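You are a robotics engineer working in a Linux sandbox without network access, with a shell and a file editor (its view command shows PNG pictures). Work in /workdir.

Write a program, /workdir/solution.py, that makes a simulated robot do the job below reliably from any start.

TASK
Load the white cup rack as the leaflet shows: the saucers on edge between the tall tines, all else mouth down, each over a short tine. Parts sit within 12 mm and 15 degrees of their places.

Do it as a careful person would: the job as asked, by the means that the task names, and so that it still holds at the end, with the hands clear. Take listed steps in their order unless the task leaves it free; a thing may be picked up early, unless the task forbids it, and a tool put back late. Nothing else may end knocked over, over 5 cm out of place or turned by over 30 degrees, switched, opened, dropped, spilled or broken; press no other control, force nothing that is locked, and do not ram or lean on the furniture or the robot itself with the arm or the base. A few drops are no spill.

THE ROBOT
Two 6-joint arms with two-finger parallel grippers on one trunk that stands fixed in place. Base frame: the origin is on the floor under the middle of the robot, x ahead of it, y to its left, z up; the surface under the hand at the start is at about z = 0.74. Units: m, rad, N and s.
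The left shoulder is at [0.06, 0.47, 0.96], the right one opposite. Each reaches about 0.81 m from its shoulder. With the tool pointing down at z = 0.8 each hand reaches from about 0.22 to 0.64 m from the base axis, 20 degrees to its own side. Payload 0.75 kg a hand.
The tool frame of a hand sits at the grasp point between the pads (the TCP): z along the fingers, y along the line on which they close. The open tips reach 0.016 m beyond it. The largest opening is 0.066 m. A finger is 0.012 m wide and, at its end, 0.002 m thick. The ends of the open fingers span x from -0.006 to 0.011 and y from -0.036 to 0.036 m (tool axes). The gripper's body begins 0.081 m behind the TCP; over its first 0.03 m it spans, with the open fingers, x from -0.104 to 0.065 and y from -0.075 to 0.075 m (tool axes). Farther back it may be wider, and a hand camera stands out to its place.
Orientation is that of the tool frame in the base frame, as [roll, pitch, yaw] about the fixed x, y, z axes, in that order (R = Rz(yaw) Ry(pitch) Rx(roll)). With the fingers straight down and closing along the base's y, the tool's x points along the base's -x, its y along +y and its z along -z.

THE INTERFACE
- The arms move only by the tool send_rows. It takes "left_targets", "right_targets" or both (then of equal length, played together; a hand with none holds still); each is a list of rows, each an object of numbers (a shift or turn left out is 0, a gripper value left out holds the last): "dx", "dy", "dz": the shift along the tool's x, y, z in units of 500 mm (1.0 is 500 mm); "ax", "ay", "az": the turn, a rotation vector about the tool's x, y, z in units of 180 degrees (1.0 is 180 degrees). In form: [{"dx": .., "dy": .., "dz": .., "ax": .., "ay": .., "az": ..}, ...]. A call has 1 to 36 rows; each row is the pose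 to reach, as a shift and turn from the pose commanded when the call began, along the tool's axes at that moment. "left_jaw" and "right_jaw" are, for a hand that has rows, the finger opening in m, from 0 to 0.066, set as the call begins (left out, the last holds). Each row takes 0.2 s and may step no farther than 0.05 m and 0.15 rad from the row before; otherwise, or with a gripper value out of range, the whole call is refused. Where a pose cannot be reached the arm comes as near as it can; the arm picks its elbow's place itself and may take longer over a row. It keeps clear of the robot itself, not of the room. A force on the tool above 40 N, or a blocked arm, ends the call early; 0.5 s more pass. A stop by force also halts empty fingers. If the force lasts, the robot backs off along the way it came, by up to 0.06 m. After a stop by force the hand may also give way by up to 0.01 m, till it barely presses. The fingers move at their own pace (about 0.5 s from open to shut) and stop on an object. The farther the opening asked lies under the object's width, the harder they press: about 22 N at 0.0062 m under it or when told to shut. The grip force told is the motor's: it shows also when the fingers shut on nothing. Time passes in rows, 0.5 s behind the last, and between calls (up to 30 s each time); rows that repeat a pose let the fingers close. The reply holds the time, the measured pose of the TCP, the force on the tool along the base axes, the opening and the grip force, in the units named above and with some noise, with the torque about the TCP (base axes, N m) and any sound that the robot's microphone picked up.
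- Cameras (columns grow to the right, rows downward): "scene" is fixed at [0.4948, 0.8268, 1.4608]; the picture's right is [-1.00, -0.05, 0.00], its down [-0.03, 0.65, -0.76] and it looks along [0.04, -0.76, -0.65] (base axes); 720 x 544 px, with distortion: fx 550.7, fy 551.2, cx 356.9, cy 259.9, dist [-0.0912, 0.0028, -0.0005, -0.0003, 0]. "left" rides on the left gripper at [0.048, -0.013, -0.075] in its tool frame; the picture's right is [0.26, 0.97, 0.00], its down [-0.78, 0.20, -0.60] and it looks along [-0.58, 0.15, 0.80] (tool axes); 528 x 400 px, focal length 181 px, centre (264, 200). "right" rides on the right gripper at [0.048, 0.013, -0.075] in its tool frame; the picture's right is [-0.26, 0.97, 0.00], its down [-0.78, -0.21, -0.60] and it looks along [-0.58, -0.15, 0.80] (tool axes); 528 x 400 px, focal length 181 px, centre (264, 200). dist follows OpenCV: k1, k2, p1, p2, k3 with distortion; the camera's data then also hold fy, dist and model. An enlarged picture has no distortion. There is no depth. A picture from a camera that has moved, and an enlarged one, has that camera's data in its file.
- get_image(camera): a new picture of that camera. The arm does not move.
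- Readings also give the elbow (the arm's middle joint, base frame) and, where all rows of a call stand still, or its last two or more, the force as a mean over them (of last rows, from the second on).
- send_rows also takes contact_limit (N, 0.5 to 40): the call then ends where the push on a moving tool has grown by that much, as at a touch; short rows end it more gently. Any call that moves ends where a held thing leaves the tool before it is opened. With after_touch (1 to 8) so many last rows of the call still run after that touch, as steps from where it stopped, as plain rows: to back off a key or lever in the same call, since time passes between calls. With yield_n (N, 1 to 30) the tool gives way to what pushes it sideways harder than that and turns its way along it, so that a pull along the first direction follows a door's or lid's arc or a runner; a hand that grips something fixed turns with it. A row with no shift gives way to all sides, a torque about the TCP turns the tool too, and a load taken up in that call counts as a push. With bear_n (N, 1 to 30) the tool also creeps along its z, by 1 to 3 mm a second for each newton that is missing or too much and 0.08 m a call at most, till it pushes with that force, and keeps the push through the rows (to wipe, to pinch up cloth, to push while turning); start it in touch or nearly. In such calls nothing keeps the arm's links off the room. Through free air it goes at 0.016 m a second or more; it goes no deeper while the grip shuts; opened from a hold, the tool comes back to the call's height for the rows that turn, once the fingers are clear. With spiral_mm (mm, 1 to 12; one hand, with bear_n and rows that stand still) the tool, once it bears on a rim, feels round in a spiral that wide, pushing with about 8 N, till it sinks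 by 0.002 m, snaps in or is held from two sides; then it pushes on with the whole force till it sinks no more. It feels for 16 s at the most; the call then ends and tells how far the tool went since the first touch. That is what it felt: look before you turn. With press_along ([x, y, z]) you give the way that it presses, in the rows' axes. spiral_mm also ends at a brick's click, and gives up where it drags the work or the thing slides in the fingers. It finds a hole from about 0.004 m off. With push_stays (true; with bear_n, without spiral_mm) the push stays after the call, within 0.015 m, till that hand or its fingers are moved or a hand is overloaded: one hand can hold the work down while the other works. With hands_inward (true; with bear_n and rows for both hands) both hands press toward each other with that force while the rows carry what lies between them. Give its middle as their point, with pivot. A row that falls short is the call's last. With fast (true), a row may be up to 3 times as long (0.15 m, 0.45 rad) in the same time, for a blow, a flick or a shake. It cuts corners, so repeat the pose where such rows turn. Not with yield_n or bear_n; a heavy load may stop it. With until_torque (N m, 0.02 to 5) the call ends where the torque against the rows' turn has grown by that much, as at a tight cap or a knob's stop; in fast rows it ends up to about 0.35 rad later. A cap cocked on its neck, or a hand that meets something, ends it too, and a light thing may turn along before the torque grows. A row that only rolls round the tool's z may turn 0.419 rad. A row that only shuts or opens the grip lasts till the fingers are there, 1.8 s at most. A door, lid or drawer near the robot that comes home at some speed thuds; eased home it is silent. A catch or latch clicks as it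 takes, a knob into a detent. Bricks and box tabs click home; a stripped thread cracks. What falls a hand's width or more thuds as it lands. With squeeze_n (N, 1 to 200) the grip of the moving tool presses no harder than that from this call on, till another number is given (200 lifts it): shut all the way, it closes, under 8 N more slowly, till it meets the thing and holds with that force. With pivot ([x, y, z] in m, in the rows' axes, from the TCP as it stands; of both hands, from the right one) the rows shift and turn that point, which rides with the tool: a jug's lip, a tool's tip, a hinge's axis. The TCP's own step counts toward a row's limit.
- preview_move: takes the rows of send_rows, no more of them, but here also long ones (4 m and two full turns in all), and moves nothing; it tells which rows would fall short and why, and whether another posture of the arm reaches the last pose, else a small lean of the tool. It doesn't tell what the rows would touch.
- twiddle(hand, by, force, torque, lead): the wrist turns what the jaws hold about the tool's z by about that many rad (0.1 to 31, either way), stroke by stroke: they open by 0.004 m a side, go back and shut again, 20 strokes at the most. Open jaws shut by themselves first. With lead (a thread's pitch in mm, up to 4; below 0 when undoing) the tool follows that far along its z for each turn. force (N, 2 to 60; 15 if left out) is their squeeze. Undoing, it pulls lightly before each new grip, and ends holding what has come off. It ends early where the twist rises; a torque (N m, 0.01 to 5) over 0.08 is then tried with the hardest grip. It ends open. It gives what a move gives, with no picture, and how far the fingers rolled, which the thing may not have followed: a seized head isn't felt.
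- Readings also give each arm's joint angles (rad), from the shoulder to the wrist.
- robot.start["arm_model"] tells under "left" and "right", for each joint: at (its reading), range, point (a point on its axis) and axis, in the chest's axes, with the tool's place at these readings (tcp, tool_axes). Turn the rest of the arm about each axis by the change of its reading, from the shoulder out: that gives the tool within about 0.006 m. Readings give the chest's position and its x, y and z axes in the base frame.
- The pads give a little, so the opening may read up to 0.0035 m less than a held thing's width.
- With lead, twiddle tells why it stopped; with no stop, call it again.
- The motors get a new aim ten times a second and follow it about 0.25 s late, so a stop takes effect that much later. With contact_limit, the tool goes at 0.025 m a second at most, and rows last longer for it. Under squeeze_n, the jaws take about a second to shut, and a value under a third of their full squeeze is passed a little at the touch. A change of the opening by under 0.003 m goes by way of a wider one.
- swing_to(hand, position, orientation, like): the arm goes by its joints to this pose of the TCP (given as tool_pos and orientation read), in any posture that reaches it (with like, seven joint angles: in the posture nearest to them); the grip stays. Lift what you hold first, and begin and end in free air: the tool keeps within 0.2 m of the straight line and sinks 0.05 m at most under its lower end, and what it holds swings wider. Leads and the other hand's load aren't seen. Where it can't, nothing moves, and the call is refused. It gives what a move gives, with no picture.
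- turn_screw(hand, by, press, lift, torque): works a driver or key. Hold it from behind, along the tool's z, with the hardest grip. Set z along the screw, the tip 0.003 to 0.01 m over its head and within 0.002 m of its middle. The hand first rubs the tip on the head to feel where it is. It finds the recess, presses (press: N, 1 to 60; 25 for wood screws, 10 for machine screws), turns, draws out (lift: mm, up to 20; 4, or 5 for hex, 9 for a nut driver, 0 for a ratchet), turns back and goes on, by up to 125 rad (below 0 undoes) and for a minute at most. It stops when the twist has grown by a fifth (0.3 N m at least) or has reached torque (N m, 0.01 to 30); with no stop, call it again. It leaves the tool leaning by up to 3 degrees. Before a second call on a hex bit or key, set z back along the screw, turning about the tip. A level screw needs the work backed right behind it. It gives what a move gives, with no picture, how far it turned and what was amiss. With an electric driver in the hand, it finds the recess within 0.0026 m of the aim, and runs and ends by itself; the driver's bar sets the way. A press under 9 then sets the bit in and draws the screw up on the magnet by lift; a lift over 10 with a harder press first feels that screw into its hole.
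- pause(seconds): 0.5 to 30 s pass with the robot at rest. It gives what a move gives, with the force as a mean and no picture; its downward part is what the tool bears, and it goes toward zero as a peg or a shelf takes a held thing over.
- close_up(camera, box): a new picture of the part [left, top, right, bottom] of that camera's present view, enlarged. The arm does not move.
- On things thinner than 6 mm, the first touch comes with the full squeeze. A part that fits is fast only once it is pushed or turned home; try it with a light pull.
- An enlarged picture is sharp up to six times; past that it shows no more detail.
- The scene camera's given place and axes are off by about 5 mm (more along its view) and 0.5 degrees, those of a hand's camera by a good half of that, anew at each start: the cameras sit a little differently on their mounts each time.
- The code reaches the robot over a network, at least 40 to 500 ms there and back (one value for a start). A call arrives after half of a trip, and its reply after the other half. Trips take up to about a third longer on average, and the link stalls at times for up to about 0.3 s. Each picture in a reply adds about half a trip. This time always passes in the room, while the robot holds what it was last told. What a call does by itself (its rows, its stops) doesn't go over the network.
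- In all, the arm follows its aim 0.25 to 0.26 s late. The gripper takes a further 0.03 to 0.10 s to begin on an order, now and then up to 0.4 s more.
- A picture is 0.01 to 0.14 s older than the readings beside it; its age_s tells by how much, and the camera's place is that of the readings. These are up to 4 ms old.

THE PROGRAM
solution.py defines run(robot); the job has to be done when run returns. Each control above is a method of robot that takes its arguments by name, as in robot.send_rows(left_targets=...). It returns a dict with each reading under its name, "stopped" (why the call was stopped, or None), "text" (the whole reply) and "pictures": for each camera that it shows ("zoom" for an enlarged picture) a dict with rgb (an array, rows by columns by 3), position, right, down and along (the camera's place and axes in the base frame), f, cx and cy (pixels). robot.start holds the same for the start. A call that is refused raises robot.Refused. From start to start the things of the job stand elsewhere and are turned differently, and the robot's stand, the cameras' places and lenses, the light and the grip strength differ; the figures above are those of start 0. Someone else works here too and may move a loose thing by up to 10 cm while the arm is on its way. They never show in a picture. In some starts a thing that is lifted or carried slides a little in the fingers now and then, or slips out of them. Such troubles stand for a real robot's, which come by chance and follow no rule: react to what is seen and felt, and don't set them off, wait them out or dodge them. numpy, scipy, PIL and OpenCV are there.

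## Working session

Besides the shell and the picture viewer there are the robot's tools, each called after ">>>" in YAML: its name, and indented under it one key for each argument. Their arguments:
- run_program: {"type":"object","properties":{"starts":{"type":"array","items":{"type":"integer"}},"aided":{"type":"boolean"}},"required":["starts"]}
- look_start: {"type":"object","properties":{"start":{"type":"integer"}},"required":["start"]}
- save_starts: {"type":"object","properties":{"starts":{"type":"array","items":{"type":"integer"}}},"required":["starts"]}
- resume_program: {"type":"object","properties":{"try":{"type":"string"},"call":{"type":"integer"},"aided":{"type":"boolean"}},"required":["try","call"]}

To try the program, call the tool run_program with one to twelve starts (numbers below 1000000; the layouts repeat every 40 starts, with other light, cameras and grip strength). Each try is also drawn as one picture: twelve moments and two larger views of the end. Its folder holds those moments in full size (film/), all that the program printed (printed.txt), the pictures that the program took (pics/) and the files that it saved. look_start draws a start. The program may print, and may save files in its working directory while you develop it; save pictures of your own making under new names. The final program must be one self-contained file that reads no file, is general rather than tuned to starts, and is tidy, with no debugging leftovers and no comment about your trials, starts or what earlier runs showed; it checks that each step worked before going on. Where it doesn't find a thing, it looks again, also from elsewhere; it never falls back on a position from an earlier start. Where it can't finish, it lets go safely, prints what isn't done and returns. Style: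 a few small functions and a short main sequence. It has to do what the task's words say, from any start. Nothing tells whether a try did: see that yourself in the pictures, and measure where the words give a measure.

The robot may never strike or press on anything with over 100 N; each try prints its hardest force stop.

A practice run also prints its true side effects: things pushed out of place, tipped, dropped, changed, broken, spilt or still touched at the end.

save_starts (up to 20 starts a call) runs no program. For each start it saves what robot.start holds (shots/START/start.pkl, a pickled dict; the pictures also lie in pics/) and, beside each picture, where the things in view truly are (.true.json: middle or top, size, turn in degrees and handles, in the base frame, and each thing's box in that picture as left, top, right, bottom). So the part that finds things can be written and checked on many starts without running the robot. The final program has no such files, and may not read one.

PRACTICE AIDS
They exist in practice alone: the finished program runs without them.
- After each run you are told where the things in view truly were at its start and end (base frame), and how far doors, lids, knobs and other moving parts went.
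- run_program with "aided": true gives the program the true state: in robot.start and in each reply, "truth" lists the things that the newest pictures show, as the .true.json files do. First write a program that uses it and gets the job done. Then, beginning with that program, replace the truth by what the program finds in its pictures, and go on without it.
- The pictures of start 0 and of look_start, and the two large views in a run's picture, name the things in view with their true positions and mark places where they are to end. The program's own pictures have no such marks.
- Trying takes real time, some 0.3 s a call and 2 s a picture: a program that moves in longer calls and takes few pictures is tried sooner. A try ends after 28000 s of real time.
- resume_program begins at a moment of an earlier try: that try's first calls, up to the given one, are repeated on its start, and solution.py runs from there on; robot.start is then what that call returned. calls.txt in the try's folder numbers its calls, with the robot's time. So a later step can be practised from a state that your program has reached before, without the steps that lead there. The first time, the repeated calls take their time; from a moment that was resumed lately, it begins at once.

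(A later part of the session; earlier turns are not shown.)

```bash
cd /workdir; cat src/70_plan.py src/80_moves.py
```

```text
# ---------------------------------------------------------------- choosing grips

ABOVE = 0.09  # from how high a hand comes down to a thing, and how high it lifts it
CLEAR = 0.025  # how far it then goes along its fingers
AWAY = 0.075  # from how far a hand comes to the other's load
HANDOVER = 2  # what it costs to change hands
SPINS = spun(Z, circle(24))
ATTITUDES = pairs(pairs(spun(Z, circle(12)), spun(Y, np.radians([90, 110, 135, 160]))), spun(Z, circle(12)))


def strain(arm, tools):
    """What it costs an arm to come down to these tool poses and to rise from them; 99 and more if it cannot."""
    ease = arm.ease(tools, backed(tools, CLEAR), shifted(tools, ABOVE * Z))
    return np.where(ease > 0.02, 5 * shortfall(ease, 0.25), 99 - ease)


def stances(arm, room, poses, grips, costs, opening, slack=0.3):
    """The ways to come down to a thing at one of these poses with one of these grips, up to `slack` above the cheapest.

    Gives their costs, their tool poses and their grips' indices, the best first."""
    tools, found = pairs(pairs(poses, SPINS), grips), []
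    postures, costs = arm.solve(tools), np.broadcast_to(costs, (len(poses), len(SPINS), len(grips))).ravel()
    costs = (costs + strain(arm, tools) + angle(tools[:, :3, 2], -Z) ** 2 + 0.1 * np.abs(postures[:, 5])
             + 8 * shortfall(1 - np.abs(tools[:, 2, 1]), 0.8))
    order = np.argsort(costs)[:min((costs < 99).sum(), 600)]
    for batch in (order[first:first + 30] for first in range(0, len(order), 30)):
        if found and costs[batch[0]] > min(found)[0] + slack:
            break
        points = arm.points(postures[batch], opening)
        free = np.min([room(points), room(points[:, ::2] + 0.02 * Z),
                       room(points[:, 1::2] - CLEAR * tools[batch, None, :3, 2])], 0)
        found += [(costs[i] + 12 * shortfall(each, 0.013), i) for i, each in zip(batch, free) if each > 0.003]
    return [(cost, tools[i], i % len(grips)) for cost, i in sorted(found) if cost <= min(found)[0] + slack]


def by_the_tips(arm, room, thing, roll, opening):
    """The best way to take a beaker in a cramped spot, and its cost: askew, near an end or with the very fingertips."""
    axis, (ahead, aside, _) = thing.pose[:3, 2], thing.middle - arm.shoulder

    def tools(steps):
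        heading, tilt, twist, height, depth, _ = (steps * [0.6, 0.5, 0.7, 0.025, 0.012, 0]).T
        turned = spun(Z, np.arctan2(aside, ahead) + heading) @ spun(Y, 2.5 + tilt) @ spun(Z, roll + twist)
        return shifted(turned, thing.middle + np.outer(height, axis)) @ moved(-PAD - np.outer(depth, Z))

    def cost(steps, _=None):
        tool = tools(steps)
        pad, hand = apply(inverse(thing.pose) @ tool, PAD), np.vstack(gripper(opening, 0.006))
        poor = np.array([length(pad[:, :2]) / 0.01, tool[:, :3, 1] @ axis / 0.27,
                         (np.abs(pad[:, 2]) - thing.kind.height / 2 + 0.016).clip(0) / 0.011])
        costs = np.minimum(strain(arm, tool), 12 - 200 * arm.ease(tool).clip(max=0.02)) + (poor ** 2 + poor ** 8).sum(0)
        free = np.zeros((len(tool), len(hand)))
        free[costs < 30] = room(apply(tool[costs < 30], hand)[..., None, :])
        return costs + 15 * shortfall(free.min(1), 0.013) + shortfall(free, 0.006).sum(1).clip(0, 40) ** 0.5 * 8

    best = descend(cost, range(16), 150)
    return cost(best)[0], tools(best)[0]


def pick_stance(cell, thing, onward):
    """The best way to pick a thing up, or None: its cost, the tool's pose and the fingers' opening."""
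    kind, arm, room = thing.kind, cell.nearer(thing.middle), cell.room(*cell.arms, thing)
    ways = stances(arm, room, thing.pose[None], kind.grips, onward[arm], kind.opening, 0.3 + cell.unrest)
    cramped = not ways or ways[0][0] > onward[arm][ways[0][2]] + 6
    ways = [(cost, tool, kind.opening) for cost, tool, _ in ways]
    for roll in circle(2) if cramped and kind is not SAUCER else []:
        cost, tool = by_the_tips(arm, room, thing, roll, kind.release + 0.004)
        ways += [(cost + onward[arm].min() + HANDOVER, tool, kind.release + 0.004)] * int(cost < 16)
    return min(ways, key=lambda way: way[0] + cell.whim(), default=None)


def place_stances(cell, arm, kind, place, grips, costs, slack=0.3):
    """The ways to bring a thing to a place with one of these grips; the less askew, the better."""
    poses = shifted(spun(Z, kind.leeway) @ pose(place[:3, :3]), place[:3, 3])
    costs = 20 * np.abs(kind.leeway)[:, None, None] + costs
    return stances(arm, cell.room(*cell.arms), poses, grips, costs, kind.release, slack)


def put_stances(cell, arm, place):
    return place_stances(cell, arm, arm.load.kind, place, inverse(arm.load.grip)[None], 0)


def passing(kind, held, grips):
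    """What it costs to pass a thing from a grip to each of these: the nearer the hands come and go, the more."""
    hand, steps = np.vstack(gripper(kind.opening) + gripper(kind.release - 0.012)[:2]), np.linspace(0, AWAY, 4)
    tree = cKDTree(np.vstack([apply(backed(held, step), hand) for step in steps]), balanced_tree=False)
    free = np.full(len(grips), 0.015)
    for step in steps:
        gaps = tree.query(apply(backed(grips[free > 0.004], step), hand[::2]), distance_upper_bound=0.015)[0]
        free[free > 0.004] = np.minimum(free[free > 0.004], gaps.min(1))
    return np.where(free > 0.004, HANDOVER + 6 * shortfall(free, 0.015), np.inf)


@cache
def passings(kind):
    """The least cost of passing a thing from each of its grips to each other one."""
    grips = kind.grips[::2]
    costs = [passing(kind, held, pairs(SPINS[:13:2], grips)).reshape(-1, len(grips)).min(0) for held in grips]
    return np.kron(costs, np.ones((2, 2)))


def route(cell, kind, place):
    """For each arm and grip, the least cost of bringing a thing held so to a place, from hand to hand if need be."""
    costs = {arm: np.full(len(kind.grips), np.inf) for arm in cell.arms}
    for arm in cell.arms:
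        for cost, _, index in place_stances(cell, arm, kind, place, kind.grips, kind.grip_costs, 3)[::-1]:
            costs[arm][index] = cost
    for arm in 3 * cell.arms:
        costs[arm] = np.minimum(costs[arm], kind.grip_costs + (passings(kind) + costs[cell.other(arm)]).min(1))
    return costs


def next_grips(cell, holder, place, onward):
    """The grips with which the other hand should take a thing, and their costs; none if the holder should put it."""
    kind, grips = holder.load.kind, pairs(SPINS[::2], holder.load.kind.grips)
    costs = passing(kind, inverse(holder.load.grip), grips) + np.tile(onward[cell.other(holder)], len(SPINS) // 2)
    direct = put_stances(cell, holder, place)
    if direct and direct[0][0] < costs.min():
        return []
    if costs.min() == np.inf:
        raise Trouble(f"there is no way to bring the {kind.name} to its place")
    return [(costs[i], grips[i]) for i in np.argsort(costs)[:60] if costs[i] < costs.min() + 2]


def meeting_poses(cell):
    """Tool poses low over the rack, in which a hand may offer a thing."""
    spots = apply(cell.rack, grid((-0.08, -0.02, 0.04), (-0.12, -0.06, 0, 0.06, 0.12), (0.15, 0.19, 0.24)))
    return pairs(moved(spots), ATTITUDES)


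def meeting(cell, holder, tools, options, spare):
    """The best of these poses of the holder and of these grips of the taker, or None.

    The hands keep `spare` metres from everything else, and their joints keep off their limits accordingly."""
    thing, taker = holder.load, cell.other(holder)
    ease = holder.ease(tools, backed(tools, AWAY))
    tools, ease = tools[ease > 4 * spare], ease[ease > 4 * spare]
    if not len(tools) or not options:
        return None
    costs = (2 * shortfall(ease, 0.35) + 0.2 * np.abs(holder.solve(tools) - holder.joints).sum(1)
             + 8 * length(tools[:, :3, 3] - apply(cell.rack, [-0.03, 0, 0.05])))
    takes = pairs(tools @ thing.grip, [grip for _, grip in options])
    ease = taker.ease(takes, backed(takes, AWAY))
    costs = (np.add.outer(costs, [cost for cost, _ in options]).ravel() + 2 * shortfall(ease, 0.35)
             + 0.1 * np.abs(taker.solve(takes)[:, 3:] - [0, 1, 0]).sum(1) + 99 * (ease < 4 * spare))
    room = cell.room(*cell.arms)
    for best in np.argsort(costs + cell.whim(len(costs)))[:min(1500, (costs < 99).sum())]:
        tool, take = tools[best // len(options)], takes[best]
        if all(room(arm.points(arm.solve(np.array([each, backed(each, AWAY)])), OPEN, arm.load)[:, ::3]).min() > spare
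               for arm, each in ((holder, tool), (taker, take))):
            return tool, options[best % len(options)][1]
    return None

# ---------------------------------------------------------------- picking, handing over and putting

def approach(arm, *tools, within=0.002, sag=0):
    arm.line(*tools)
    if not arm.settle(tools[-1], within, sag):
        raise Trouble(f"something is in the {arm.side} hand's way")


def short_of(thing, grip):
    """The tool's pose on its way to a grip when the fingertips are a centimetre short of the thing."""
    return backed(thing.pose @ grip, 0.026 - apply(inverse(grip), thing.kind.hull)[:, 2].min())


def over(thing, grip):
    """The tool's pose on its way down to a grip when the fingertips are a centimetre above the thing."""
    near, top = backed(thing.pose @ grip, CLEAR), apply(thing.pose, thing.kind.hull)[:, 2].max()
    return shifted(near, max(0, top + 0.01 - apply(near, 0.016 * Z)[2]) * Z)


def holds(arm, kind):
    return kind.narrowest < arm.width < kind.release


def check_hold(arm):
    if not holds(arm, arm.load.kind):
        raise Trouble(f"the {arm.load.kind.name} has left the {arm.side} hand")


def close_on(arm, thing):
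    """Shut the fingers on a thing and make sure by their opening that they have it as planned."""
    arm.jaw(0, 6)
    grip = thing.kind.seated(inverse(arm.pose) @ thing.pose)
    if not thing.kind.well_held(arm.width, grip):
        raise Trouble(f"the {arm.side} hand did not get a good hold of the {thing.kind.name}")
    arm.load, thing.grip = thing, grip


def check_grip(cell, holder):
    """See how a thing sits in the fingers: with the hand's own camera and, till it is clear, from side after side."""
    thing, other, (_, closing, fingers) = holder.load, cell.other(holder), holder.pose[:3, :3].T
    middle, views = apply(holder.pose, thing.grip[:3, 3]), []

    def cost(way):
        return (5 * (0.7 - np.abs(way @ closing)).clip(0) + 4 * (angle(way, fingers) - 2).clip(0)
                + 3 * np.abs(angle(way, Z) - 1.2) + sum(8 * shortfall(angle(way, view.eye - middle), 1.2)
                                                        for view in views[1:]))

    for _ in range(3):
        before = holder.pose
        cell.gaze(other, middle, 0.22, cost)
        check_hold(holder)
        for view in views:
            view.pose = holder.pose @ inverse(before) @ view.pose  # the holder may have sagged since
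        views += [cell.look(arm, middle, thing.kind.radius + 0.04) for arm in [holder, other][bool(views):]]
        thing.pose = either_way(views, thing.kind, holder.pose, thing.grip)
        if fitness(views, thing.kind, thing.pose) > 0.37 + 0.05 * apart(thing.pose, holder.pose @ thing.grip):
            break
    thing.grip = inverse(holder.pose) @ thing.pose
    return views


def pick(cell, thing, onward):
    """Look closely at a thing and lift it."""
    kind, cell.tried = thing.kind, np.vstack([cell.tried, thing.middle])
    views = cell.scan(thing.middle[None], 0.11, [kind, *NEIGHBOURS.get(kind, [])])
    thing = min(cell.loose(kind), key=lambda each: length(each.middle - thing.middle) - 0.1 * each.seen, default=None)
    if thing:
        thing.seen = fitness(views, kind, thing.pose)[0]
    if not thing or thing.seen < kind.seen:
        raise Trouble(f"the {kind.name} is not where it was")
    way, arm = pick_stance(cell, thing, onward), cell.nearer(thing.middle)
    if not way:
        raise (Trouble if cell.tries(thing) < 4 else Hopeless)(f"the {kind.name} cannot be reached")
    grip = inverse(thing.pose) @ way[1]
    cell.rest(cell.other(arm))
    cell.travel(arm, shifted(over(thing, grip), 0.03 * Z), way[2])
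    for _ in range(3):
        approach(arm, over(thing, grip), within=0.004)
        view, before = cell.look(arm, thing.middle, kind.radius + 0.035), thing.middle
        thing.pose = refine(views + [view] if kind is SAUCER else [view], kind, thing.pose,
                            [0.006, 0.006, 0.003 * (kind is SAUCER)], 0.1 * Z, stay=0.03)
        thing.seen = fitness([view], kind, thing.pose, unseen=0.5)[0]
        if thing.seen < 0.27:
            raise Trouble(f"the {kind.name} has been moved")
        if length(thing.middle - before) < 0.003:
            break
    approach(arm, backed(thing.pose @ grip, CLEAR), thing.pose @ grip)
    close_on(arm, thing)
    cell.take_away(thing)
    arm.line(shifted(arm.pose, ABOVE * Z))
    check_hold(arm)


def hand_over(cell, holder, place, onward):
    """Offer a thing to the other hand, which takes it unless it has slid so that it has to be offered anew."""
    thing, taker, options = holder.load, cell.other(holder), next_grips(cell, holder, place, onward)
    offer = (meeting(cell, holder, meeting_poses(cell), options[:12], 0.025)
             or meeting(cell, holder, meeting_poses(cell), options[::3], 0.018))
    if not offer:
        raise Trouble("the hands cannot meet")
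    cell.rest(taker)
    cell.travel(holder, offer[0])
    check_grip(cell, holder)
    offer = meeting(cell, holder, holder.pose[None], next_grips(cell, holder, place, onward), 0.012)
    if offer:
        grip, way_out = offer[1], backed(short_of(thing, inverse(thing.grip)), 0.02)
        cell.travel(taker, backed(short_of(thing, grip), 0.025), thing.kind.opening)
        approach(taker, short_of(thing, grip), within=0.003)
        approach(taker, thing.pose @ grip)
        close_on(taker, thing)
        holder.load = None
        holder.jaw(thing.kind.opening)
        holder.line(way_out)
        cell.rest(holder)


def let_go(cell, arm):
    """Open the fingers a little and take them out of the way."""
    thing, way_out = arm.load, shifted(backed(arm.pose, CLEAR), np.outer([0, 0.055], Z))
    cell.make_way(arm, way_out)
    cell.things.append(thing)
    arm.load = None
    arm.jaw(min(arm.width + 0.013, OPEN))
    arm.line(*way_out)


def verify(cell, views, thing, place):
    """Note where the pictures show a thing that should be at a place, and tell whether it is."""
    views = [view.without([apply(other.pose, other.kind.hull) for other in cell.things if other is not thing
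                           and length(other.middle - view.eye) < length(thing.middle - view.eye)]) for view in views]
    ends = np.array([refine(views, thing.kind, place, *size, stay=0.05) for size in ((0.004, 0.06), (0.016, 0.25))])
    seen = fitness(views, thing.kind, ends, unseen=0.2)
    thing.pose, thing.seen = ends[np.argmax(seen - 0.05 * apart(ends, place))], seen.max()
    thing.loaded = sits_at(thing, place) and thing.seen > 0.8 * thing.kind.seen
    return thing.loaded


def confirm(cell, views, thing, place):
    """Whether a thing is at a place, by these pictures or else by new ones."""
    return verify(cell, views, thing, place) or verify(cell, cell.look_twice(place[:3, 3], 0.09), thing, place)


def put(cell, arm, place):
    """Lower the thing in a hand to a place and let go, unless it has slid so that it has to change hands again."""
    thing, kind = arm.load, arm.load.kind
    cell.rest(cell.other(arm))
    cell.travel(arm, shifted(put_stances(cell, arm, place)[0][1], ABOVE * Z))
    check_grip(cell, arm)
    tools = [tool for _, tool, _ in put_stances(cell, arm, place)]
    turns = [length(turn_of(tool[:3, :3] @ arm.pose[:3, :3].T)) for tool in tools]
    if min(turns, default=1) < 0.3:
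        way_in = shifted(tools[np.argmin(turns)], kind.way_in)
        cell.watch_rack(cell.other(arm))
        cell.make_way(arm, way_in)
        for tool in way_in:
            approach(arm, tool, within=[0.0015, 0.0015, 0.003], sag=0.01)
        cell.watch_rack(cell.other(arm))
        let_go(cell, arm)
        if not confirm(cell, [cell.look(each, thing.middle, kind.radius + 0.04) for each in cell.arms], thing, place):
            raise Trouble(f"the {kind.name} is not at its place")


def set_aside(cell, arm):
    """Set the thing in a hand down on a free bit of the mat."""
    thing, kind = arm.load, arm.load.kind
    spots = apply(cell.mat, grid((-0.12, -0.04, 0.04, 0.12), arm.sign * np.array([0.27, 0.33, 0.39]), [0.002]))
    poses, room = pairs(moved(spots), kind.set_down(np.array([each[0] for each, _, _ in kind.rests]))), cell.room(arm)
    poses = poses[room(apply(shifted(poses, 0.02 * Z), kind.surface)) > 0.012]
    ways = len(poses) and stances(arm, cell.room(*cell.arms), poses, inverse(thing.grip)[None], 0, kind.release)
    if not ways:
        raise Trouble(f"there is no room to set the {kind.name} down")
    cell.travel(arm, shifted(ways[0][1], ABOVE * Z))
    approach(arm, ways[0][1])
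    let_go(cell, arm)
```

```bash
cd /workdir; cat src/30_arm.py src/40_rack.py src/50_calib.py
```

```text
# ---------------------------------------------------------------- arms

UPPER_ARM, FOREARM, HAND, ELBOW_BEND = 0.30594, 0.3, 0.1997, 0.1974
STRETCH = 0.605  # the wrist goes no farther from the shoulder
PLAY = np.array([0.002, 0.0, 0.0075, 0.003, 0.004, 0.003])  # by which friction holds each joint back
FOREARM_POINTS = box([-0.03, -0.04, -FOREARM], [0.03, 0.04, 0.02], 0.03)
NIMBLE = np.array([1, 0, 1, 1, 1, 1])
BLOCKED = 0.007  # a hand that stays farther from its goal, and gets no nearer, has met something
BORNE = 14  # an upward force that friction does not explain: the hand or its load rests on something
JOINT_STEP = np.array([0.06, 0.06, 0.08, 0.12, 0.12, 0.13])


class Arm:
    """One arm. Its poses are true ones: the joint readings corrected by the calibrated offsets."""

    def __init__(self, robot, side, both):
        self.robot, self.side, self.sign, self.both = robot, side, 1 if side == "left" else -1, both
        model = robot.start["arm_model"][side]
        self.shoulder = np.add(robot.start["chest position"], model["point"][1])
        self.range = np.delete(model["range"], 2, 0)
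        self.limits = self.range + [0.12, -0.12]
        self.limits[1, 1] = self.range[1, 1] + 0.02  # the arm's weight takes the shoulder all the way down
        self.limits[2, 0], self.limits[4] = 0.42, (0.25, 1.9)  # neither a straight elbow nor a straight wrist
        self.offset, self.load = np.zeros(6), None
        self.read(robot.start)
        self.start_anew(astray=False)
        self.wide = View(robot.start["pictures"][side])
        self.told_mount = self.mount = inverse(self.forward(self.reading)) @ self.wide.told

    def wrist(self, q):
        waist = shifted(spun(Z, -self.sign * q[..., 0]), self.shoulder)
        elbow = waist @ spun(Y, q[..., 1] + ELBOW_BEND) @ moved(UPPER_ARM * Z)
        return elbow @ spun(Y, q[..., 2] - ELBOW_BEND) @ moved(FOREARM * Z) @ spun(Z, -self.sign * q[..., 3])

    def forward(self, q):
        """Tool pose at these joint angles."""
        return backed(self.wrist(q) @ spun(Y, q[..., 4]) @ spun(Z, -self.sign * q[..., 5]), -HAND)

    def points(self, q, opening, load=None):
        """Points on the gripper, the thing in it and the forearm at these joint angles."""
        hand = np.vstack(gripper(opening) + ([apply(load.grip, load.kind.surface)] if load else []))
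        return np.concatenate([apply(self.forward(q), hand), apply(self.wrist(q), FOREARM_POINTS)], -2)

    def solve(self, tool):
        """Joint angles for a tool pose, the elbow up and the wrist bent the usual way."""
        wrist = backed(tool, HAND)[..., :3, 3] - self.shoulder
        far, slope = np.minimum(length(wrist), STRETCH), angle(wrist, Z)
        heading = np.arctan2(wrist[..., 1], wrist[..., 0])
        upper = slope - np.arccos(np.clip((UPPER_ARM ** 2 + far ** 2 - FOREARM ** 2) / (2 * UPPER_ARM * far), -1, 1))
        lower = slope + np.arccos(np.clip((FOREARM ** 2 + far ** 2 - UPPER_ARM ** 2) / (2 * FOREARM * far), -1, 1))
        m = spun(Y, -lower) @ spun(Z, -heading) @ tool
        return np.stack([-self.sign * heading, upper - ELBOW_BEND, lower - upper + ELBOW_BEND,
                         -self.sign * np.arctan2(m[..., 1, 2], m[..., 0, 2]), np.arccos(m[..., 2, 2].clip(-1, 1)),
                         -self.sign * np.arctan2(m[..., 2, 1], -m[..., 2, 0])], -1)

    def ease(self, *tools):
        """By how much the joints keep off their limits on a short way through these poses; below 0 if they do not."""
        q = np.array([self.solve(tool) for tool in tools])
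        room = np.minimum(q - self.limits[:, 0], self.limits[:, 1] - q).min((0, -1))
        return np.where(np.ptp(q, axis=0).max(-1) < 1.5, room, -1)

    def read(self, reply):
        self.reply, self.width = reply, reply[self.side + "_width"]
        self.upthrust, self.squeezes = reply[self.side + "_force"][2], reply[self.side + "_grasp_force"] > 5
        self.reading = np.delete(reply[self.side + "_joint angles"], 2)
        if self.load:
            self.load.pose = self.pose @ self.load.grip

    def start_anew(self, astray):
        """Take the present posture for the commanded one; `astray` tells that this is only a guess."""
        self.wish, self.aim, self.way, self.trim = self.joints, self.reading.copy(), np.zeros(6), np.zeros(6)
        self.astray = astray

    def confirm_aim(self):
        """Name the commanded pose outright, so that the robot and this program agree on it again."""
        tool = self.forward(self.aim)
        with suppress(self.robot.Refused):
            self.robot.swing_to(hand=self.side, position=tool[:3, 3].tolist(), like=np.insert(self.aim, 2, 0).tolist(),
                                orientation=Rotation.from_matrix(tool[:3, :3]).as_euler("xyz").tolist())
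            self.astray = False

    @property
    def joints(self):
        return self.reading + self.offset

    @property
    def pose(self):
        return self.forward(self.joints)

    def lead(self, q):
        """The command that brings the joints to q: it leads them on their present way, most when lifting."""
        reach = length((self.forward(q)[:3, 3] - self.shoulder)[:2])
        aim = q - self.offset + self.trim + PLAY * self.way
        aim[1:3] += [-0.009 - 0.06 * reach if self.way[1] < 0 else -0.006, -0.005]
        aim[2] = max(aim[2], 0.3)
        return aim.clip(*(self.range + [0.003, -0.003]).T)

    def follow(self, path, jaw=None, shoulder=None):
        """Send the arm along these true joint angles; `shoulder` is a command for that joint to keep."""
        poses, last = [self.forward(self.aim)], self.joints
        for q in path:
            moving = np.abs(q - last) > 0.004
            self.way, last = np.where(moving, np.sign(q - last), self.way), np.where(moving, q, last)
            self.wish, self.aim = q, self.lead(q)
            self.aim[1] = self.aim[1] if shoulder is None else shoulder
            poses += list(between(poses[-1], self.forward(self.aim), 0.048, 0.145))
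        self.send(poses + poses[-1:], jaw)

    def send(self, poses, jaw=None):
        """Command these poses; the first is the one commanded last."""
        for first in range(0, len(poses) - 1, 36):
            steps = inverse(poses[first]) @ poses[first + 1:first + 37]
            rows = [dict(zip(("dx", "dy", "dz", "ax", "ay", "az"), row))
                    for row in np.column_stack([steps[:, :3, 3] / 0.5, turn_of(steps[:, :3, :3]) / np.pi]).tolist()]
            order = {self.side + "_targets": rows} | ({} if jaw is None else {self.side + "_jaw": float(jaw)})
            try:
                reply = self.robot.send_rows(**order)
            except self.robot.Refused as refusal:
                reply = self.reply | {"stopped": str(refusal)}
            for arm in self.both:
                arm.read(reply)
            if reply["stopped"] or "out of reach" in reply["text"]:
                for arm in self.both if reply["stopped"] else [self]:
                    arm.start_anew(astray=True)
                raise Trouble(f"the {self.side} arm did not finish a move: {reply['stopped'] or 'out of reach'}")

    def line(self, *goals):
        """Move the tool straight from pose to pose."""
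        legs = [between(start, goal, 0.015, 0.06) for start, goal in zip((self.pose, *goals), goals)]
        self.follow(self.solve(np.vstack(legs)))

    def swing(self, *postures, jaw=None):
        """Move joint by joint through these postures."""
        self.trim = np.zeros(6)
        self.follow(joint_path(self.joints, *postures), jaw)

    def miss(self, goal):
        return goal[:3, 3] - self.pose[:3, 3]

    def settle(self, goal, within, sag=0):
        """Correct what is left of a move, with all joints but the sticky shoulder; False if the hand is held back.

        The hand may stay below its goal by up to `sag`."""
        goal = shifted(goal, -self.miss(goal)[2].clip(0, sag) * Z)

        def misses(change):
            tool = self.forward(self.joints + NIMBLE * change)
            return np.r_[tool[:3, 3] - goal[:3, 3], 0.05 * turn_of(tool[:3, :3] @ goal[:3, :3].T), 0.02 * change]

        for patience in (1, 1, 1, 2, 2):
            before, shoulder = self.miss(goal), self.aim[1]
            if self.upthrust > BORNE:
                return self.upthrust < 1.5 * BORNE and length(before) < BLOCKED
            if length(before / within) < patience:
                break
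            self.trim += 0.7 * NIMBLE * (self.wish - self.joints).clip(-0.03, 0.03)
            self.follow([self.joints + NIMBLE * least_squares(misses, np.zeros(6), max_nfev=5).x], shoulder=shoulder)
            left = self.miss(goal) @ unit(before)
            if left > BLOCKED and left > 0.8 * length(before):
                return False
        return length(self.miss(goal)) < 2 * BLOCKED

    def jaw(self, opening, rest=4):
        self.send([self.forward(self.aim)] * (rest + 1), opening)

    def camera(self, view, offset=None, mount=None):
        """True pose of the hand's camera when a picture was taken."""
        q = self.solve(view.told @ inverse(self.told_mount))
        return self.forward(q + (self.offset if offset is None else offset)) @ (self.mount if mount is None else mount)

    def look(self, at=None):
        """A picture of the hand's camera; enlarged to the part that shows some points, if these are given."""
        if at is None:
            view = View(self.robot.get_image(camera=self.side)["pictures"][self.side])
        else:
            pixels, full = self.wide.project(at, self.pose @ self.mount), np.array(self.wide.rgb.shape[1::-1])
            size = full * np.clip((np.ptp(pixels, axis=0) / full).max(), 0.25, 0.7)
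            corner = np.clip((pixels.min(0) + pixels.max(0) - size) / 2, 0, full - size)
            reply = self.robot.close_up(camera=self.side, box=np.r_[corner, corner + size].tolist())
            view = View(reply["pictures"]["zoom"])
        view.pose = self.camera(view)
        return view.without([apply(view.pose @ inverse(self.mount), part) for part in gripper(self.width)[:3]])


def both_arms(robot):
    arms = []
    arms += [Arm(robot, side, arms) for side in ("left", "right")]
    return arms


def joint_path(*postures):
    """Small, even steps of the joints from the first posture (left out) through the others."""
    return np.vstack([np.linspace(a, b, int(np.abs((b - a) / JOINT_STEP).max()) + 2)[1:]
                      for a, b in zip(postures, postures[1:])])

# ---------------------------------------------------------------- the rack as a measuring rule

MAT, WIRE = 0.748, 0.004  # the mat's height; a wire's thickness
HANDLE = np.array([-0.1415, 0, 0.056])
SLOTS = 12.5 + 45 * np.arange(4)


def rack_points(wires, spacing):
    """Points along wires given by their ends in millimetres, and the wires' directions there."""
    lines = [segment(a, b, spacing) for a, b in np.array(wires) / 1000]
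    return np.vstack(lines), np.vstack([[unit(line[-1] - line[0])] * len(line) for line in lines])


FLOOR = [((16.5 * i, -175, 6), (16.5 * i, 175, 6)) for i in range(-8, 9)]
FLOOR += [((-130, 45.5 * i, 2), (130, 45.5 * i, 2)) for i in range(-4, 5)]
RIMS = [((-134, y, z), (134, y, z)) for y in (-186.3, 186.3) for z in (28, 52)]
RIMS += [((x, -180, z), (x, 180, z)) for x in (-140.2, 140.2) for z in (28, 52)]
TALL_TINES = [((x, y + side, 30), (x, y + side, 86)) for x in (49.5, 99) for y in SLOTS for side in (-10.1, 10.1)]
SHORT_TINES = [((x, y, 6), (x, y, 43)) for x in (-99, -33, 33, 99) for y in (-142, -65, 53.5, 141.5) if min(x, y) < 0]
RAILS = [((x, -5, 22), (x, 165, 22)) for x in (39, 110)] + [((-140, -68, 59), (-140, 68, 59))]
WIRES, WIRE_WAYS = rack_points(FLOOR + RIMS + TALL_TINES, 0.0085)
RACK = rack_points(FLOOR + RIMS + TALL_TINES + SHORT_TINES + RAILS, 0.004)[0]


def match_wires(view, camera, search):
    """Wire points seen within `search` metres of where a camera at that pose in the rack's frame expects them.

    Gives their indices, their pixels, the wires' normals in the picture and the wires' widths there."""
    pixels = view.project(WIRES, camera)
    index = np.flatnonzero(view.holds(pixels, 4))
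    if not len(index):
        return [], None, None, None
    points, pixels = WIRES[index], pixels[index]
    sideways = unit(np.cross(WIRE_WAYS[index], points - camera[:3, 3]))
    normals = unit(view.project(points + WIRE_WAYS[index] * 1e-3, camera) - pixels + 1e-9)[:, ::-1] * [1, -1]
    widths = np.abs(((view.project(points + sideways * WIRE, camera) - pixels) * normals).sum(1))[:, None]
    steps = np.linspace(-1, 1, 41) * search / WIRE * widths
    white = view.rgb.min(2).astype(np.float32)
    left, *core, right = [sample(white, pixels[:, None] + normals[:, None] * (steps + o)[..., None])
                          for o in (-np.maximum(0.9 * widths, 2), -0.3 * widths, 0.3 * widths,
                                    np.maximum(0.9 * widths, 2))]
    ridge = np.nan_to_num(np.mean(core, 0) - (left + right) / 2)
    rows, best = np.arange(len(index)), ridge.argmax(1)
    clear = (ridge - 0.2 * np.minimum(left, right) - 0.6 * np.abs(left - right))[rows, best] > 6
    good = clear & (best > 0) & (best < 40)
    return index[good], (pixels + normals * steps[rows, best][:, None])[good], normals[good], widths[good, 0]


def fit_rack(view, camera, searches=(0.006, 0.004, 0.0025)):
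    """Refine a camera's pose in the rack's frame; also gives how many wire points agree."""
    for search in searches:
        index, pixels, normals, widths = match_wires(view, camera, search)
        if len(index) < 40:
            return camera, 0

        def misses(d):
            off = ((view.project(WIRES[index], camera @ small(d)) - pixels) * normals).sum(1)
            return np.r_[off * WIRE / widths, 0.1 * d[:3]] * 1000

        fit = least_squares(misses, np.zeros(6), loss="cauchy", f_scale=150 * search, x_scale=0.01, max_nfev=10)
        camera = camera @ small(fit.x)
    return camera, (np.abs(fit.fun[:-3]) < 0.8).sum()


def handle_blobs(view):
    """Pixels of the largest blue patches, the bluest first; one of them may be the rack's handle."""
    red, green, blue = view.chroma(0.7)
    for level in (0.6, 0.42, 0.25):
        mask = (blue - red > level) & (blue - green > level / 2) & (blue > 3.8)
        _, labels, stats, _ = cv2.connectedComponentsWithStats(mask.astype(np.uint8))
        largest = 1 + np.argsort(-stats[1:, cv2.CC_STAT_AREA])[:3]
        yield from (np.argwhere(labels == i)[:, ::-1] for i in largest if stats[i, cv2.CC_STAT_AREA] > 40)


def rack_by_handle(view, blob):
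    """Rough pose of the rack if this patch is its handle, else None."""
    points = view.on_plane(blob, MAT + HANDLE[2])
    _, _, (along, across) = np.linalg.svd(points[:, :2] - points[:, :2].mean(0), full_matrices=False)
    span = points[:, :2] @ along
    if not 0.1 < np.ptp(span) < 0.19:
        return None
    middle = along * (span.min() + span.max()) / 2 + across * np.median(points[:, :2] @ across)
    return frame(np.r_[middle, MAT + HANDLE[2]], Z, np.r_[along * np.sign(along[1]), 0]) @ moved(-HANDLE)


def thin_lines(view):
    """A layer that is high on thin bright lines."""
    lines = np.float32(cv2.morphologyEx(view.rgb.min(2), cv2.MORPH_TOPHAT, np.ones((9, 9), np.uint8)).clip(0, 80))
    return (cv2.GaussianBlur(lines, (0, 0), 1.0) - 0.8 * cv2.GaussianBlur(lines, (0, 0), 5)) * ~view.hidden


def lock_rack(view):
    """The camera's pose in the rack's frame, sought round the handle; and how many wire points agree."""
    trials = grid(*[np.linspace(-1, 1, 9)] * 4) * [0.1, 0.1, 0.06, 0.12]
    lines, spins, fits = thin_lines(view), turn(trials[:, :3]), [(None, 0)]
    for rack in (rack_by_handle(view, blob) for blob in handle_blobs(view)):
        if rack is None or max(agreed for _, agreed in fits) > 300:
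            continue
        camera = inverse(rack) @ view.pose
        seen = (WIRES[::5] - HANDLE) @ spins + (HANDLE - camera[:3, 3]) * (1 + trials[:, 3, None, None])
        score = np.nansum(sample(lines, view.project(seen, pose(camera[:3, :3]))), 1)
        for best in np.argsort(-score)[:3]:
            place = HANDLE + spins[best] @ (camera[:3, 3] - HANDLE) * (1 + trials[best, 3])
            fits.append(fit_rack(view, pose(spins[best] @ camera[:3, :3], place), (0.008, 0.006, 0.004, 0.0025)))
    return max(fits, key=lambda fit: fit[1])

# ---------------------------------------------------------------- calibration

MARKS = grid((-0.12, 0.12), (-0.16, 0.16), [0.02])
DOUBT = np.r_[[0.05] * 6, 0.003, 0.003, 0.008, [0.006] * 3]  # of the joints' offsets and the camera's mount


def rack_in(view, camera, height=MAT):
    """The pose of the rack, standing level, that a camera's pose in the rack's frame implies."""
    rack = view.pose @ inverse(camera)
    return pose(turn(turn_of(rack[:3, :3])[2] * Z), np.r_[rack[:2, 3], height])


def alike(rack, other):
    return length(apply(rack, MARKS) - apply(other, MARKS)).max() < 0.005


def stands_at(views, rack):
    """Whether the pictures show the wires best with the rack at this pose, of all poses within one mesh of it."""
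    steps = grid(np.linspace(-0.008, 0.008, 9), np.linspace(-0.022, 0.022, 23), *[[0]] * 3, np.linspace(-0.06, 0.06, 9))
    wires = apply(rack @ small(steps), WIRES[::2])
    scores = sum(np.nansum(sample(thin_lines(view), view.project(wires)), 1) for view in views)
    return alike(rack @ small(steps[scores.argmax()]), rack)


def resting(arm):
    return frame([0.3, arm.sign * 0.4, 1.06], -Z, Y)


def gazes(arm, target, distances, slopes):
    """Reachable tool poses from which the camera sees a point clear of its own fingers."""
    distance, slope, around, roll = grid(distances, np.radians(slopes), circle(16), circle(12)).T
    eyes = shifted(spun(Z, around) @ spun(Y, -np.pi / 2 - slope) @ spun(Z, roll), target)
    tools = backed(eyes, distance[:, None]) @ spun(Y, 0.1) @ moved(-arm.mount[:3, 3])
    return tools[arm.ease(tools) > 0.1]


def most_varied(postures, count):
    """Some of the postures, as far apart as can be."""
    scaled = postures / (postures.std(0) + 0.05)
    chosen = [length(scaled - scaled.mean(0)).argmin()]
    while len(chosen) < count:
        chosen.append(length(scaled[:, None] - scaled[chosen]).min(1).argmax())
    return sorted(postures[chosen], key=lambda q: q[5])


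def fit_arms(arms, rack, sights):
    """Fit both arms' offsets, their cameras' mounts and the rack's place to each arm's (view, camera in rack).

    Gives the rack's pose and how many of each arm's views agree with the fit."""
    def unpack(x):
        own = {arm: (d[:6], arm.told_mount @ small(d[6:])) for arm, d in zip(arms, x[:24].reshape(2, 12) * DOUBT)}
        return own, pose(turn(x[27] * Z), [x[24], x[25], MAT + 0.003 * x[26]])

    def misses(x):
        own, place = unpack(x)
        racks = [arm.forward(joints[arm] + own[arm][0]) @ own[arm][1] @ seen[arm] for arm in arms]
        return [(apply(inverse(place) @ each, MARKS) - MARKS) * 1000 for each in racks]

    if min(len(each) for each in sights.values()) < 3:
        return rack, [0, 0]
    joints = {arm: arm.solve([view.told for view, _ in sights[arm]] @ inverse(arm.told_mount)) for arm in arms}
    seen = {arm: inverse([camera for _, camera in sights[arm]]) for arm in arms}
    x = np.r_[np.zeros(24), rack[:2, 3], 0, turn_of(rack[:3, :3])[2]]
    for tolerance in (8, 3, 1.5):
        x = least_squares(lambda x: np.r_[np.vstack(misses(x)).ravel(), 0.7 * x[:24], x[26]], x, loss="cauchy",
                          f_scale=tolerance, x_scale="jac", max_nfev=12).x
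    own, rack = unpack(x)
    for arm in arms:
        arm.offset, arm.mount = own[arm]
    return rack, [(np.abs(each).max((1, 2)) < 4).sum() for each in misses(x)]


def find_rack(arms):
    """Look for the rack from one place after another; gives its rough pose."""
    for (x, y, z), arm in product([(0.31, 0.1, 1.07), (0.42, 0.2, 1.06), (0.36, 0.3, 1.15)], arms):
        arm.swing(arm.solve(frame([x, arm.sign * y, z], -Z, Y)))
        view = arm.look()
        arm.swing(arm.solve(resting(arm)))
        camera, agreed = lock_rack(view)
        if agreed > 250:
            return rack_in(view, camera)
    raise Trouble("the rack was not found")


def look_round(arm, rack, count):
    """Pictures of the rack from many postures, all well above the table."""
    tools = gazes(arm, apply(rack, [-0.04, 0, 0]), (0.32, 0.39, 0.46), (35, 50, 65, 80))
    views = []
    for posture in most_varied(arm.solve(tools[(tools[:, 2, 3] > 0.99) & (tools[:, 1, 3] > -0.35)]), count):
        arm.swing(posture)
        views.append(arm.look())
    arm.swing(arm.solve(resting(arm)))
    return views


def calibrate(arms):
    """Learn how the arms truly stand by looking at the rack; gives the rack's pose and the pictures."""
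    for arm in arms:
        arm.swing(arm.solve(resting(arm)), jaw=OPEN)
        arm.confirm_aim()
    rack = find_rack(arms)
    for count in (12, 18, 24):
        views = {arm: look_round(arm, rack, count) for arm in arms}
        for sight in (lambda view: lock_rack(view), lambda view: fit_rack(view, inverse(rack) @ view.pose)):
            fits = {arm: [(view, *sight(view)) for view in views[arm]] for arm in arms}
            rack, agreeing = fit_arms(arms, rack, {arm: [fit[:2] for fit in fits[arm] if fit[2] > 250] for arm in arms})
            for arm in arms:
                for view in views[arm]:
                    view.pose = arm.camera(view)
        if min(agreeing) >= 8:
            return rack, sum(views.values(), [])
    raise Trouble("the arms could not be calibrated on the rack")
```

```bash
cd /workdir; cat dev/e15.py; cat dev/full.py; cat dev/mk.sh; cat dev/rec.py; cat dev/sumr.py; ls runs | tail -8; ls runs/027_start114 runs/027_start114/pics | head -20
```

```text
DONE = set()
_put_stances, _let_go, _inspect = put_stances, let_go, inspect
def put_stances(cell, arm, place):
    kind = arm.load.kind
    index = int(length(apply(cell.rack, np.array(kind.places)[:, :3, 3]) - place[:3, 3]).argmin())
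    if kind is not SAUCER and (kind, index) not in DONE and index in (0, 3):
        PENDING[0] = (kind, index)
        place = shifted(place, np.array([0.0, 0.0135, 0]) * (1 if index else -1))
    return _put_stances(cell, arm, place)
PENDING = [None]
def let_go(cell, arm):
    if PENDING[0] and PENDING[0] not in DONE: DONE.add(PENDING[0]); print('INJECTED off-place put')
    return _let_go(cell, arm)
def inspect(cell):
    if 'rack' not in DONE:
        DONE.add('rack'); print('INJECTED wrong rack')
        cell.rack = shifted(cell.rack, np.array([.008, .010, 0]))
        for t in cell.things: t.pose = shifted(t.pose, np.array([.008, .010, 0]))
    return _inspect(cell)
run = recorded(run)
run = recorded(run)
#!/bin/bash
# usage: mk.sh experiment.py  -> solution.py = src modules + recorder + experiment
cd /workdir; cat src/[1-9]*.py dev/rec.py "$@" > solution.py; python3 -m py_compile solution.py && wc -l solution.py

# ---- development recorder
import builtins, io, pickle, time, traceback, resource
T0 = time.time()
np.set_printoptions(precision=4, suppress=True, linewidth=200)
OUT = io.StringIO(); LOG = []; KEEP = dict(snap={}, fits=[]); R = [None]
def print(*a): builtins.print('%4d' % (R[0].n if R[0] else 0), *a, file=OUT)
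def diff(A, B): return np.r_[(B[:3, 3] - A[:3, 3]) * 1000, np.degrees(turn_of(B[:3, :3] @ A[:3, :3].T))].round(1)
class Rec:
    def __init__(s, robot): s.r, s.start, s.Refused, s.n, s.truth, s.t = robot, robot.start, robot.Refused, 0, robot.start.get('truth'), 0; R[0] = s
    def __getattr__(s, name):
        def call(**kw):
            out = getattr(s.r, name)(**kw); s.n += 1
            s.truth = out.get('truth'); s.t = out.get('t', s.t)
            snd = [l for l in out['text'].split('\n') if any(w in l.lower() for w in ('sound', 'thud', 'heard', 'left the', 'slip'))]
            if snd: print('   TEXT', str(snd)[:200])
            LOG.append((name, {k: v for k, v in kw.items() if 'targets' not in k}, {k: v for k, v in out.items() if k != 'pictures'})); return out
        return call
def recorded(main):
    def run(robot):
        try: main(Rec(robot))
        except Exception: print(traceback.format_exc())
        print('end t %.0f cpu %.0f rss %.0f wall %.0f' % (R[0].t, time.process_time(), resource.getrusage(0).ru_maxrss / 1024, time.time() - T0))
        open('out.txt', 'w').write(OUT.getvalue())
        pickle.dump(dict(log=LOG, start=robot.start, keep=KEEP), open('log.pkl', 'wb'))
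    return run
def mm(v): return (np.asarray(v) * 1000).round(1)
def deg(a): return int(round(np.degrees(a)))
def truth_near(kind, point):
    c = [t for t in R[0].truth or [] if t['name'].endswith(kind.name)]
    if not c or 'fix' not in KEEP: return None
    t = min(c, key=lambda t: length(apply(KEEP['fix'], t['centre']) - point))
    return dict(t, at=apply(KEEP['fix'], t['centre']))
def vs_truth(kind, P, tool=None):
    t = truth_near(kind, P[:3, 3])
    if t is None: return 'no truth'
    d = t['at'] - P[:3, 3]
    return 'true-est %s%s tilt true %d est %d yaw %d' % (mm(d if tool is None else d @ tool[:3, :3]), '' if tool is None else '(tool)', t['tilt'], deg(angle(P[:3, 2], Z)), t['yaw'])
def grip_text(thing):
    g = inverse(thing.grip); p = apply(g, PAD)
    if thing.kind is SAUCER: return 'r%.0f z%.1f slant %d lean %d' % (1000 * length(p[:2]), 1000 * p[2], deg(angle(g[:3, 2] * [1, 1, 0], -p * [1, 1, 0])), deg(np.arcsin(g[2, 2])))
    return 'phi %d h %.0f off %.1f' % (deg(angle(g[:3, 2], -Z)), 1000 * p[2], 1000 * length(p[:2]))
def wrap(owner, name, before=None, after=None):
    f = owner[name] if isinstance(owner, dict) else getattr(owner, name)
    def g(*a, **k):
        memo = None
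        try: memo = before(*a, **k) if before else None
        except Exception: print('RECBUG', traceback.format_exc()[-300:])
        r = f(*a, **k)
        try: after and after(r, memo, *a)
        except Exception: print('RECBUG', traceback.format_exc()[-300:])
        return r
    owner.__setitem__(name, g) if isinstance(owner, dict) else setattr(owner, name, g)
G = globals()
def snapshot(cell):
    KEEP['snap'][R[0].n] = dict(arms=[{k: np.copy(getattr(a, k)) for k in ('offset', 'mount', 'told_mount', 'aim', 'way', 'trim', 'wish', 'astray')} for a in cell.arms],
        cell={k: v for k, v in vars(cell).items() if k not in ('arms', 'things')}, fix=KEEP.get('fix'),
        things=[dict(vars(t), kind=KINDS.index(t.kind)) for t in cell.things], loads=[a.load and dict(vars(a.load), kind=KINDS.index(a.load.kind)) for a in cell.arms])
def restore(robot, run, n):
    D = pickle.load(open('/workdir/runs/%s/log.pkl' % run, 'rb')); now = robot.start; S = D['keep']['snap'][n]
    robot.start = D['start']; cell = Cell.__new__(Cell); cell.arms = both_arms(robot); robot.n = n
    def thing(d): t = Thing.__new__(Thing); vars(t).update(d, kind=KINDS[d['kind']]); return t
    for a, d, l in zip(cell.arms, S['arms'], S['loads']): vars(a).update(d); a.read(now); a.load = l and thing(l)
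    vars(cell).update(S['cell']); cell.things = [thing(d) for d in S['things']]; KEEP['fix'] = S['fix']; CELL[0] = cell; KEEP.update(rack=cell.rack, cal=D['keep']['cal'])
    return cell
def after_cell(r, m, cell, arms):
    sau = [t['centre'] for t in R[0].start.get('truth') or [] if 'saucer' in t['name']]
    KEEP.update(rack=cell.rack, cal={a.side: (a.offset, a.mount, a.told_mount) for a in arms})
    if sau:
        KEEP['fix'] = cell.rack @ inverse(pose(np.eye(3), [sau[0][0] - .090, max(t[1] for t in sau) - .399, MAT]))
    print('rack', mm(cell.rack[:3, 3]), 'leaflet', mm(apply(inverse(cell.rack), cell.leaflet[:3, 3])), 't %.0f' % R[0].t); snapshot(cell)
wrap(Cell, '__init__', after=after_cell)
wrap(View, '__init__', after=lambda r, m, v, p: setattr(v, 'n', R[0].n))
def keep_fit(tag, views, kind, *poses):
    KEEP['fits'].append((R[0].n, tag, KINDS.index(kind) if kind in KINDS else -1, [(v.n, v.pose, v.focal, v.centre, np.packbits(v.hidden)) for v in views], poses))
def after_scan(r, m, cell, spots, radius, kinds):
    print('scan', *['%s %s %.2f t%d;' % (t.kind.name[-5:], mm(apply(inverse(cell.rack), t.middle)).round(), t.seen, deg(angle(t.pose[:3, 2], Z))) for t in cell.loose(kinds[0])])
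    keep_fit('scan', r, kinds[0], *[t.pose for t in cell.loose(kinds[0])])
wrap(Cell, 'scan', after=after_scan)
def before_load(cell, kind, place): snapshot(cell); print('==== load', kind.name, mm(place[:3, 3]), 't %.0f' % R[0].t)
wrap(G, 'load', before_load)
wrap(G, 'close_on', lambda arm, thing: print('  before closing', arm.side, vs_truth(thing.kind, thing.pose, arm.pose)),
     lambda r, m, arm, thing: print('  closed', arm.side, 'w %.1f' % (1000 * arm.width), grip_text(thing), 'tool tilt', deg(angle(arm.pose[:3, 2], -Z)), vs_truth(thing.kind, arm.pose @ thing.grip, arm.pose)))
def after_check(views, guess, cell, arm):
    t = arm.load; d = diff(inverse(arm.pose) @ guess, t.grip)
    print('  check', arm.side, 'w %.1f' % (1000 * arm.width), 'moved', d, grip_text(t), 'fit %.2f' % fitness(views, t.kind, t.pose)[0], vs_truth(t.kind, t.pose, arm.pose))
    keep_fit('check', views, t.kind, guess, t.pose)
wrap(G, 'check_grip', lambda cell, arm: arm.pose @ arm.load.grip, after_check)
wrap(G, 'hand_over', lambda cell, *a: (snapshot(cell), print(' handover')))
wrap(G, 'put', lambda cell, *a: (snapshot(cell), print(' put')))
def after_refine(r, m, views, kind, guesses, *a):
    if sys._getframe(2).f_code.co_name == 'pick':
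        print('  refined', diff(guesses, r), 'fit %.2f' % fitness(views, kind, r)[0], vs_truth(kind, r)); keep_fit(sys._getframe(2).f_code.co_name, views, kind, guesses, r)
import sys
def after_verify(r, m, cell, views, t, place):
    print('  verified' if t.loaded else '  NOT THERE', t.kind.name[-5:], diff(place, t.pose), 'fit %.2f' % t.seen, vs_truth(t.kind, t.pose)); keep_fit('verify', views, t.kind, place, t.pose)
wrap(G, 'verify', after=after_verify)
wrap(G, 'inspect', lambda cell: (snapshot(cell), print('==== inspect t %.0f' % R[0].t)))
wrap(G, 'let_go', lambda cell, arm: print('  letting go', vs_truth(arm.load.kind, arm.pose @ arm.load.grip)))
wrap(G, 'refine', after=after_refine)
def after_settle(r, first, arm, tool, *a):
    KEEP.setdefault('settle', []).append((R[0].n - first[0], first[1], diff(tool, arm.pose), arm.joints, arm.way))
    if length(diff(tool, arm.pose)[:3]) > 4.5: print('    approach missed', first[1][:3], diff(tool, arm.pose), 'force', arm.reply[arm.side + '_force'], 'q2 %.2f' % arm.joints[2])
wrap(Arm, 'settle', lambda arm, tool, *a: (R[0].n, diff(tool, arm.pose)), after_settle)
KNOWN = []; CELL = [None]
def watch(out):
    cell = CELL[0]
    for t in out.get('truth') or []:
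        p = np.array(t['centre'])
        if t['name'] in ('leaflet', 'grey work board', 'cup rack') and not any(n == t['name'] for n, q in KNOWN): KNOWN.append((t['name'], p))
        if any(n == t['name'] and length(p - q) < 0.004 for n, q in KNOWN): continue
        if cell and any(a.load and length(a.pose[:3, 3] - p) < 0.08 or length(np.array(out.get(a.side + '_tool_pos', [9, 9, 9])) - p) < 0.08 and a.load for a in cell.arms): continue
        KNOWN.append((t['name'], p))
        if cell and 'fix' in KEEP:
            q = apply(KEEP['fix'], p)
            if min(length(apply(cell.rack, np.array(k.places)[:, :3, 3]) - q).min() for k in KINDS) > 0.008:
                print('   MOVED', t['name'], mm(apply(inverse(cell.rack), q)).round(), 'tilt', t['tilt'], 'tools at', [int(1000 * length(a.pose[:3, 3] - q)) for a in cell.arms])
wrap(Arm, 'read', after=lambda r, m, arm, reply: watch(reply))
wrap(G, 'explore', lambda cell, *a: CELL.__setitem__(0, cell), lambda r, m, cell: print('explored', [len(cell.loose(k)) for k in KINDS], 't %.0f' % R[0].t))
wrap(Cell, 'make_way', lambda cell, arm, tools: R[0].n, lambda r, n, *a: R[0].n > n and print('  made way'))
def after_stands(r, m, views, rack):
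    keep_fit('rack', views, None, rack)
    if not r or len(views) > 2: print('   rack view', len(views), r, diff(KEEP['rack'], rack))
wrap(G, 'stands_at', after=after_stands)
"""events of runs: python3 dev/sumr.py 016 [starts]"""
import sys,glob,re
runs=sorted(glob.glob('/workdir/runs/%s_start*'%sys.argv[1]),key=lambda r:int(r.split('start')[1]))
for r in runs:
    if sys.argv[2:] and r.split('start')[1] not in sys.argv[2:]: continue
    print('---',r.split('/')[-1]); head=''; last=''
    for l in open(r+'/out.txt'):
        l=l.rstrip(); b=l[5:].strip()
        if b.startswith('==== load'): head=re.sub(r'\s+',' ',l); continue
        if b.startswith('check'):
            m=re.search(r'moved \[(.*?)\]',b); v=[float(x) for x in m.group(1).split()]
            e=re.search(r'true-est \[(.*?)\]',b); e=[float(x) for x in e.group(1).split()] if e else [0]
            if max(map(abs,v[:3]))<7 and max(map(abs,e))<6.5: continue
        elif b.startswith(('scan','refined','before closing','closed','handover','put','rack','verified','letting go')): continue
        if b.startswith('MOVED') and 'glass' in b and 'tools at' in b and False: continue
        if head: print(head); head=''
        if b!=last: print(re.sub(r'\s+',' ',l)[:170])
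        last=b
026_start93
026_start94
026_start95
027_start107
027_start113
027_start114
027_start118
027_start80
runs/027_start114:
calls.txt
film.png
log.pkl
out.txt
printed.txt
solution.pyls: cannot access 'runs/027_start114/pics': No such file or directory
```

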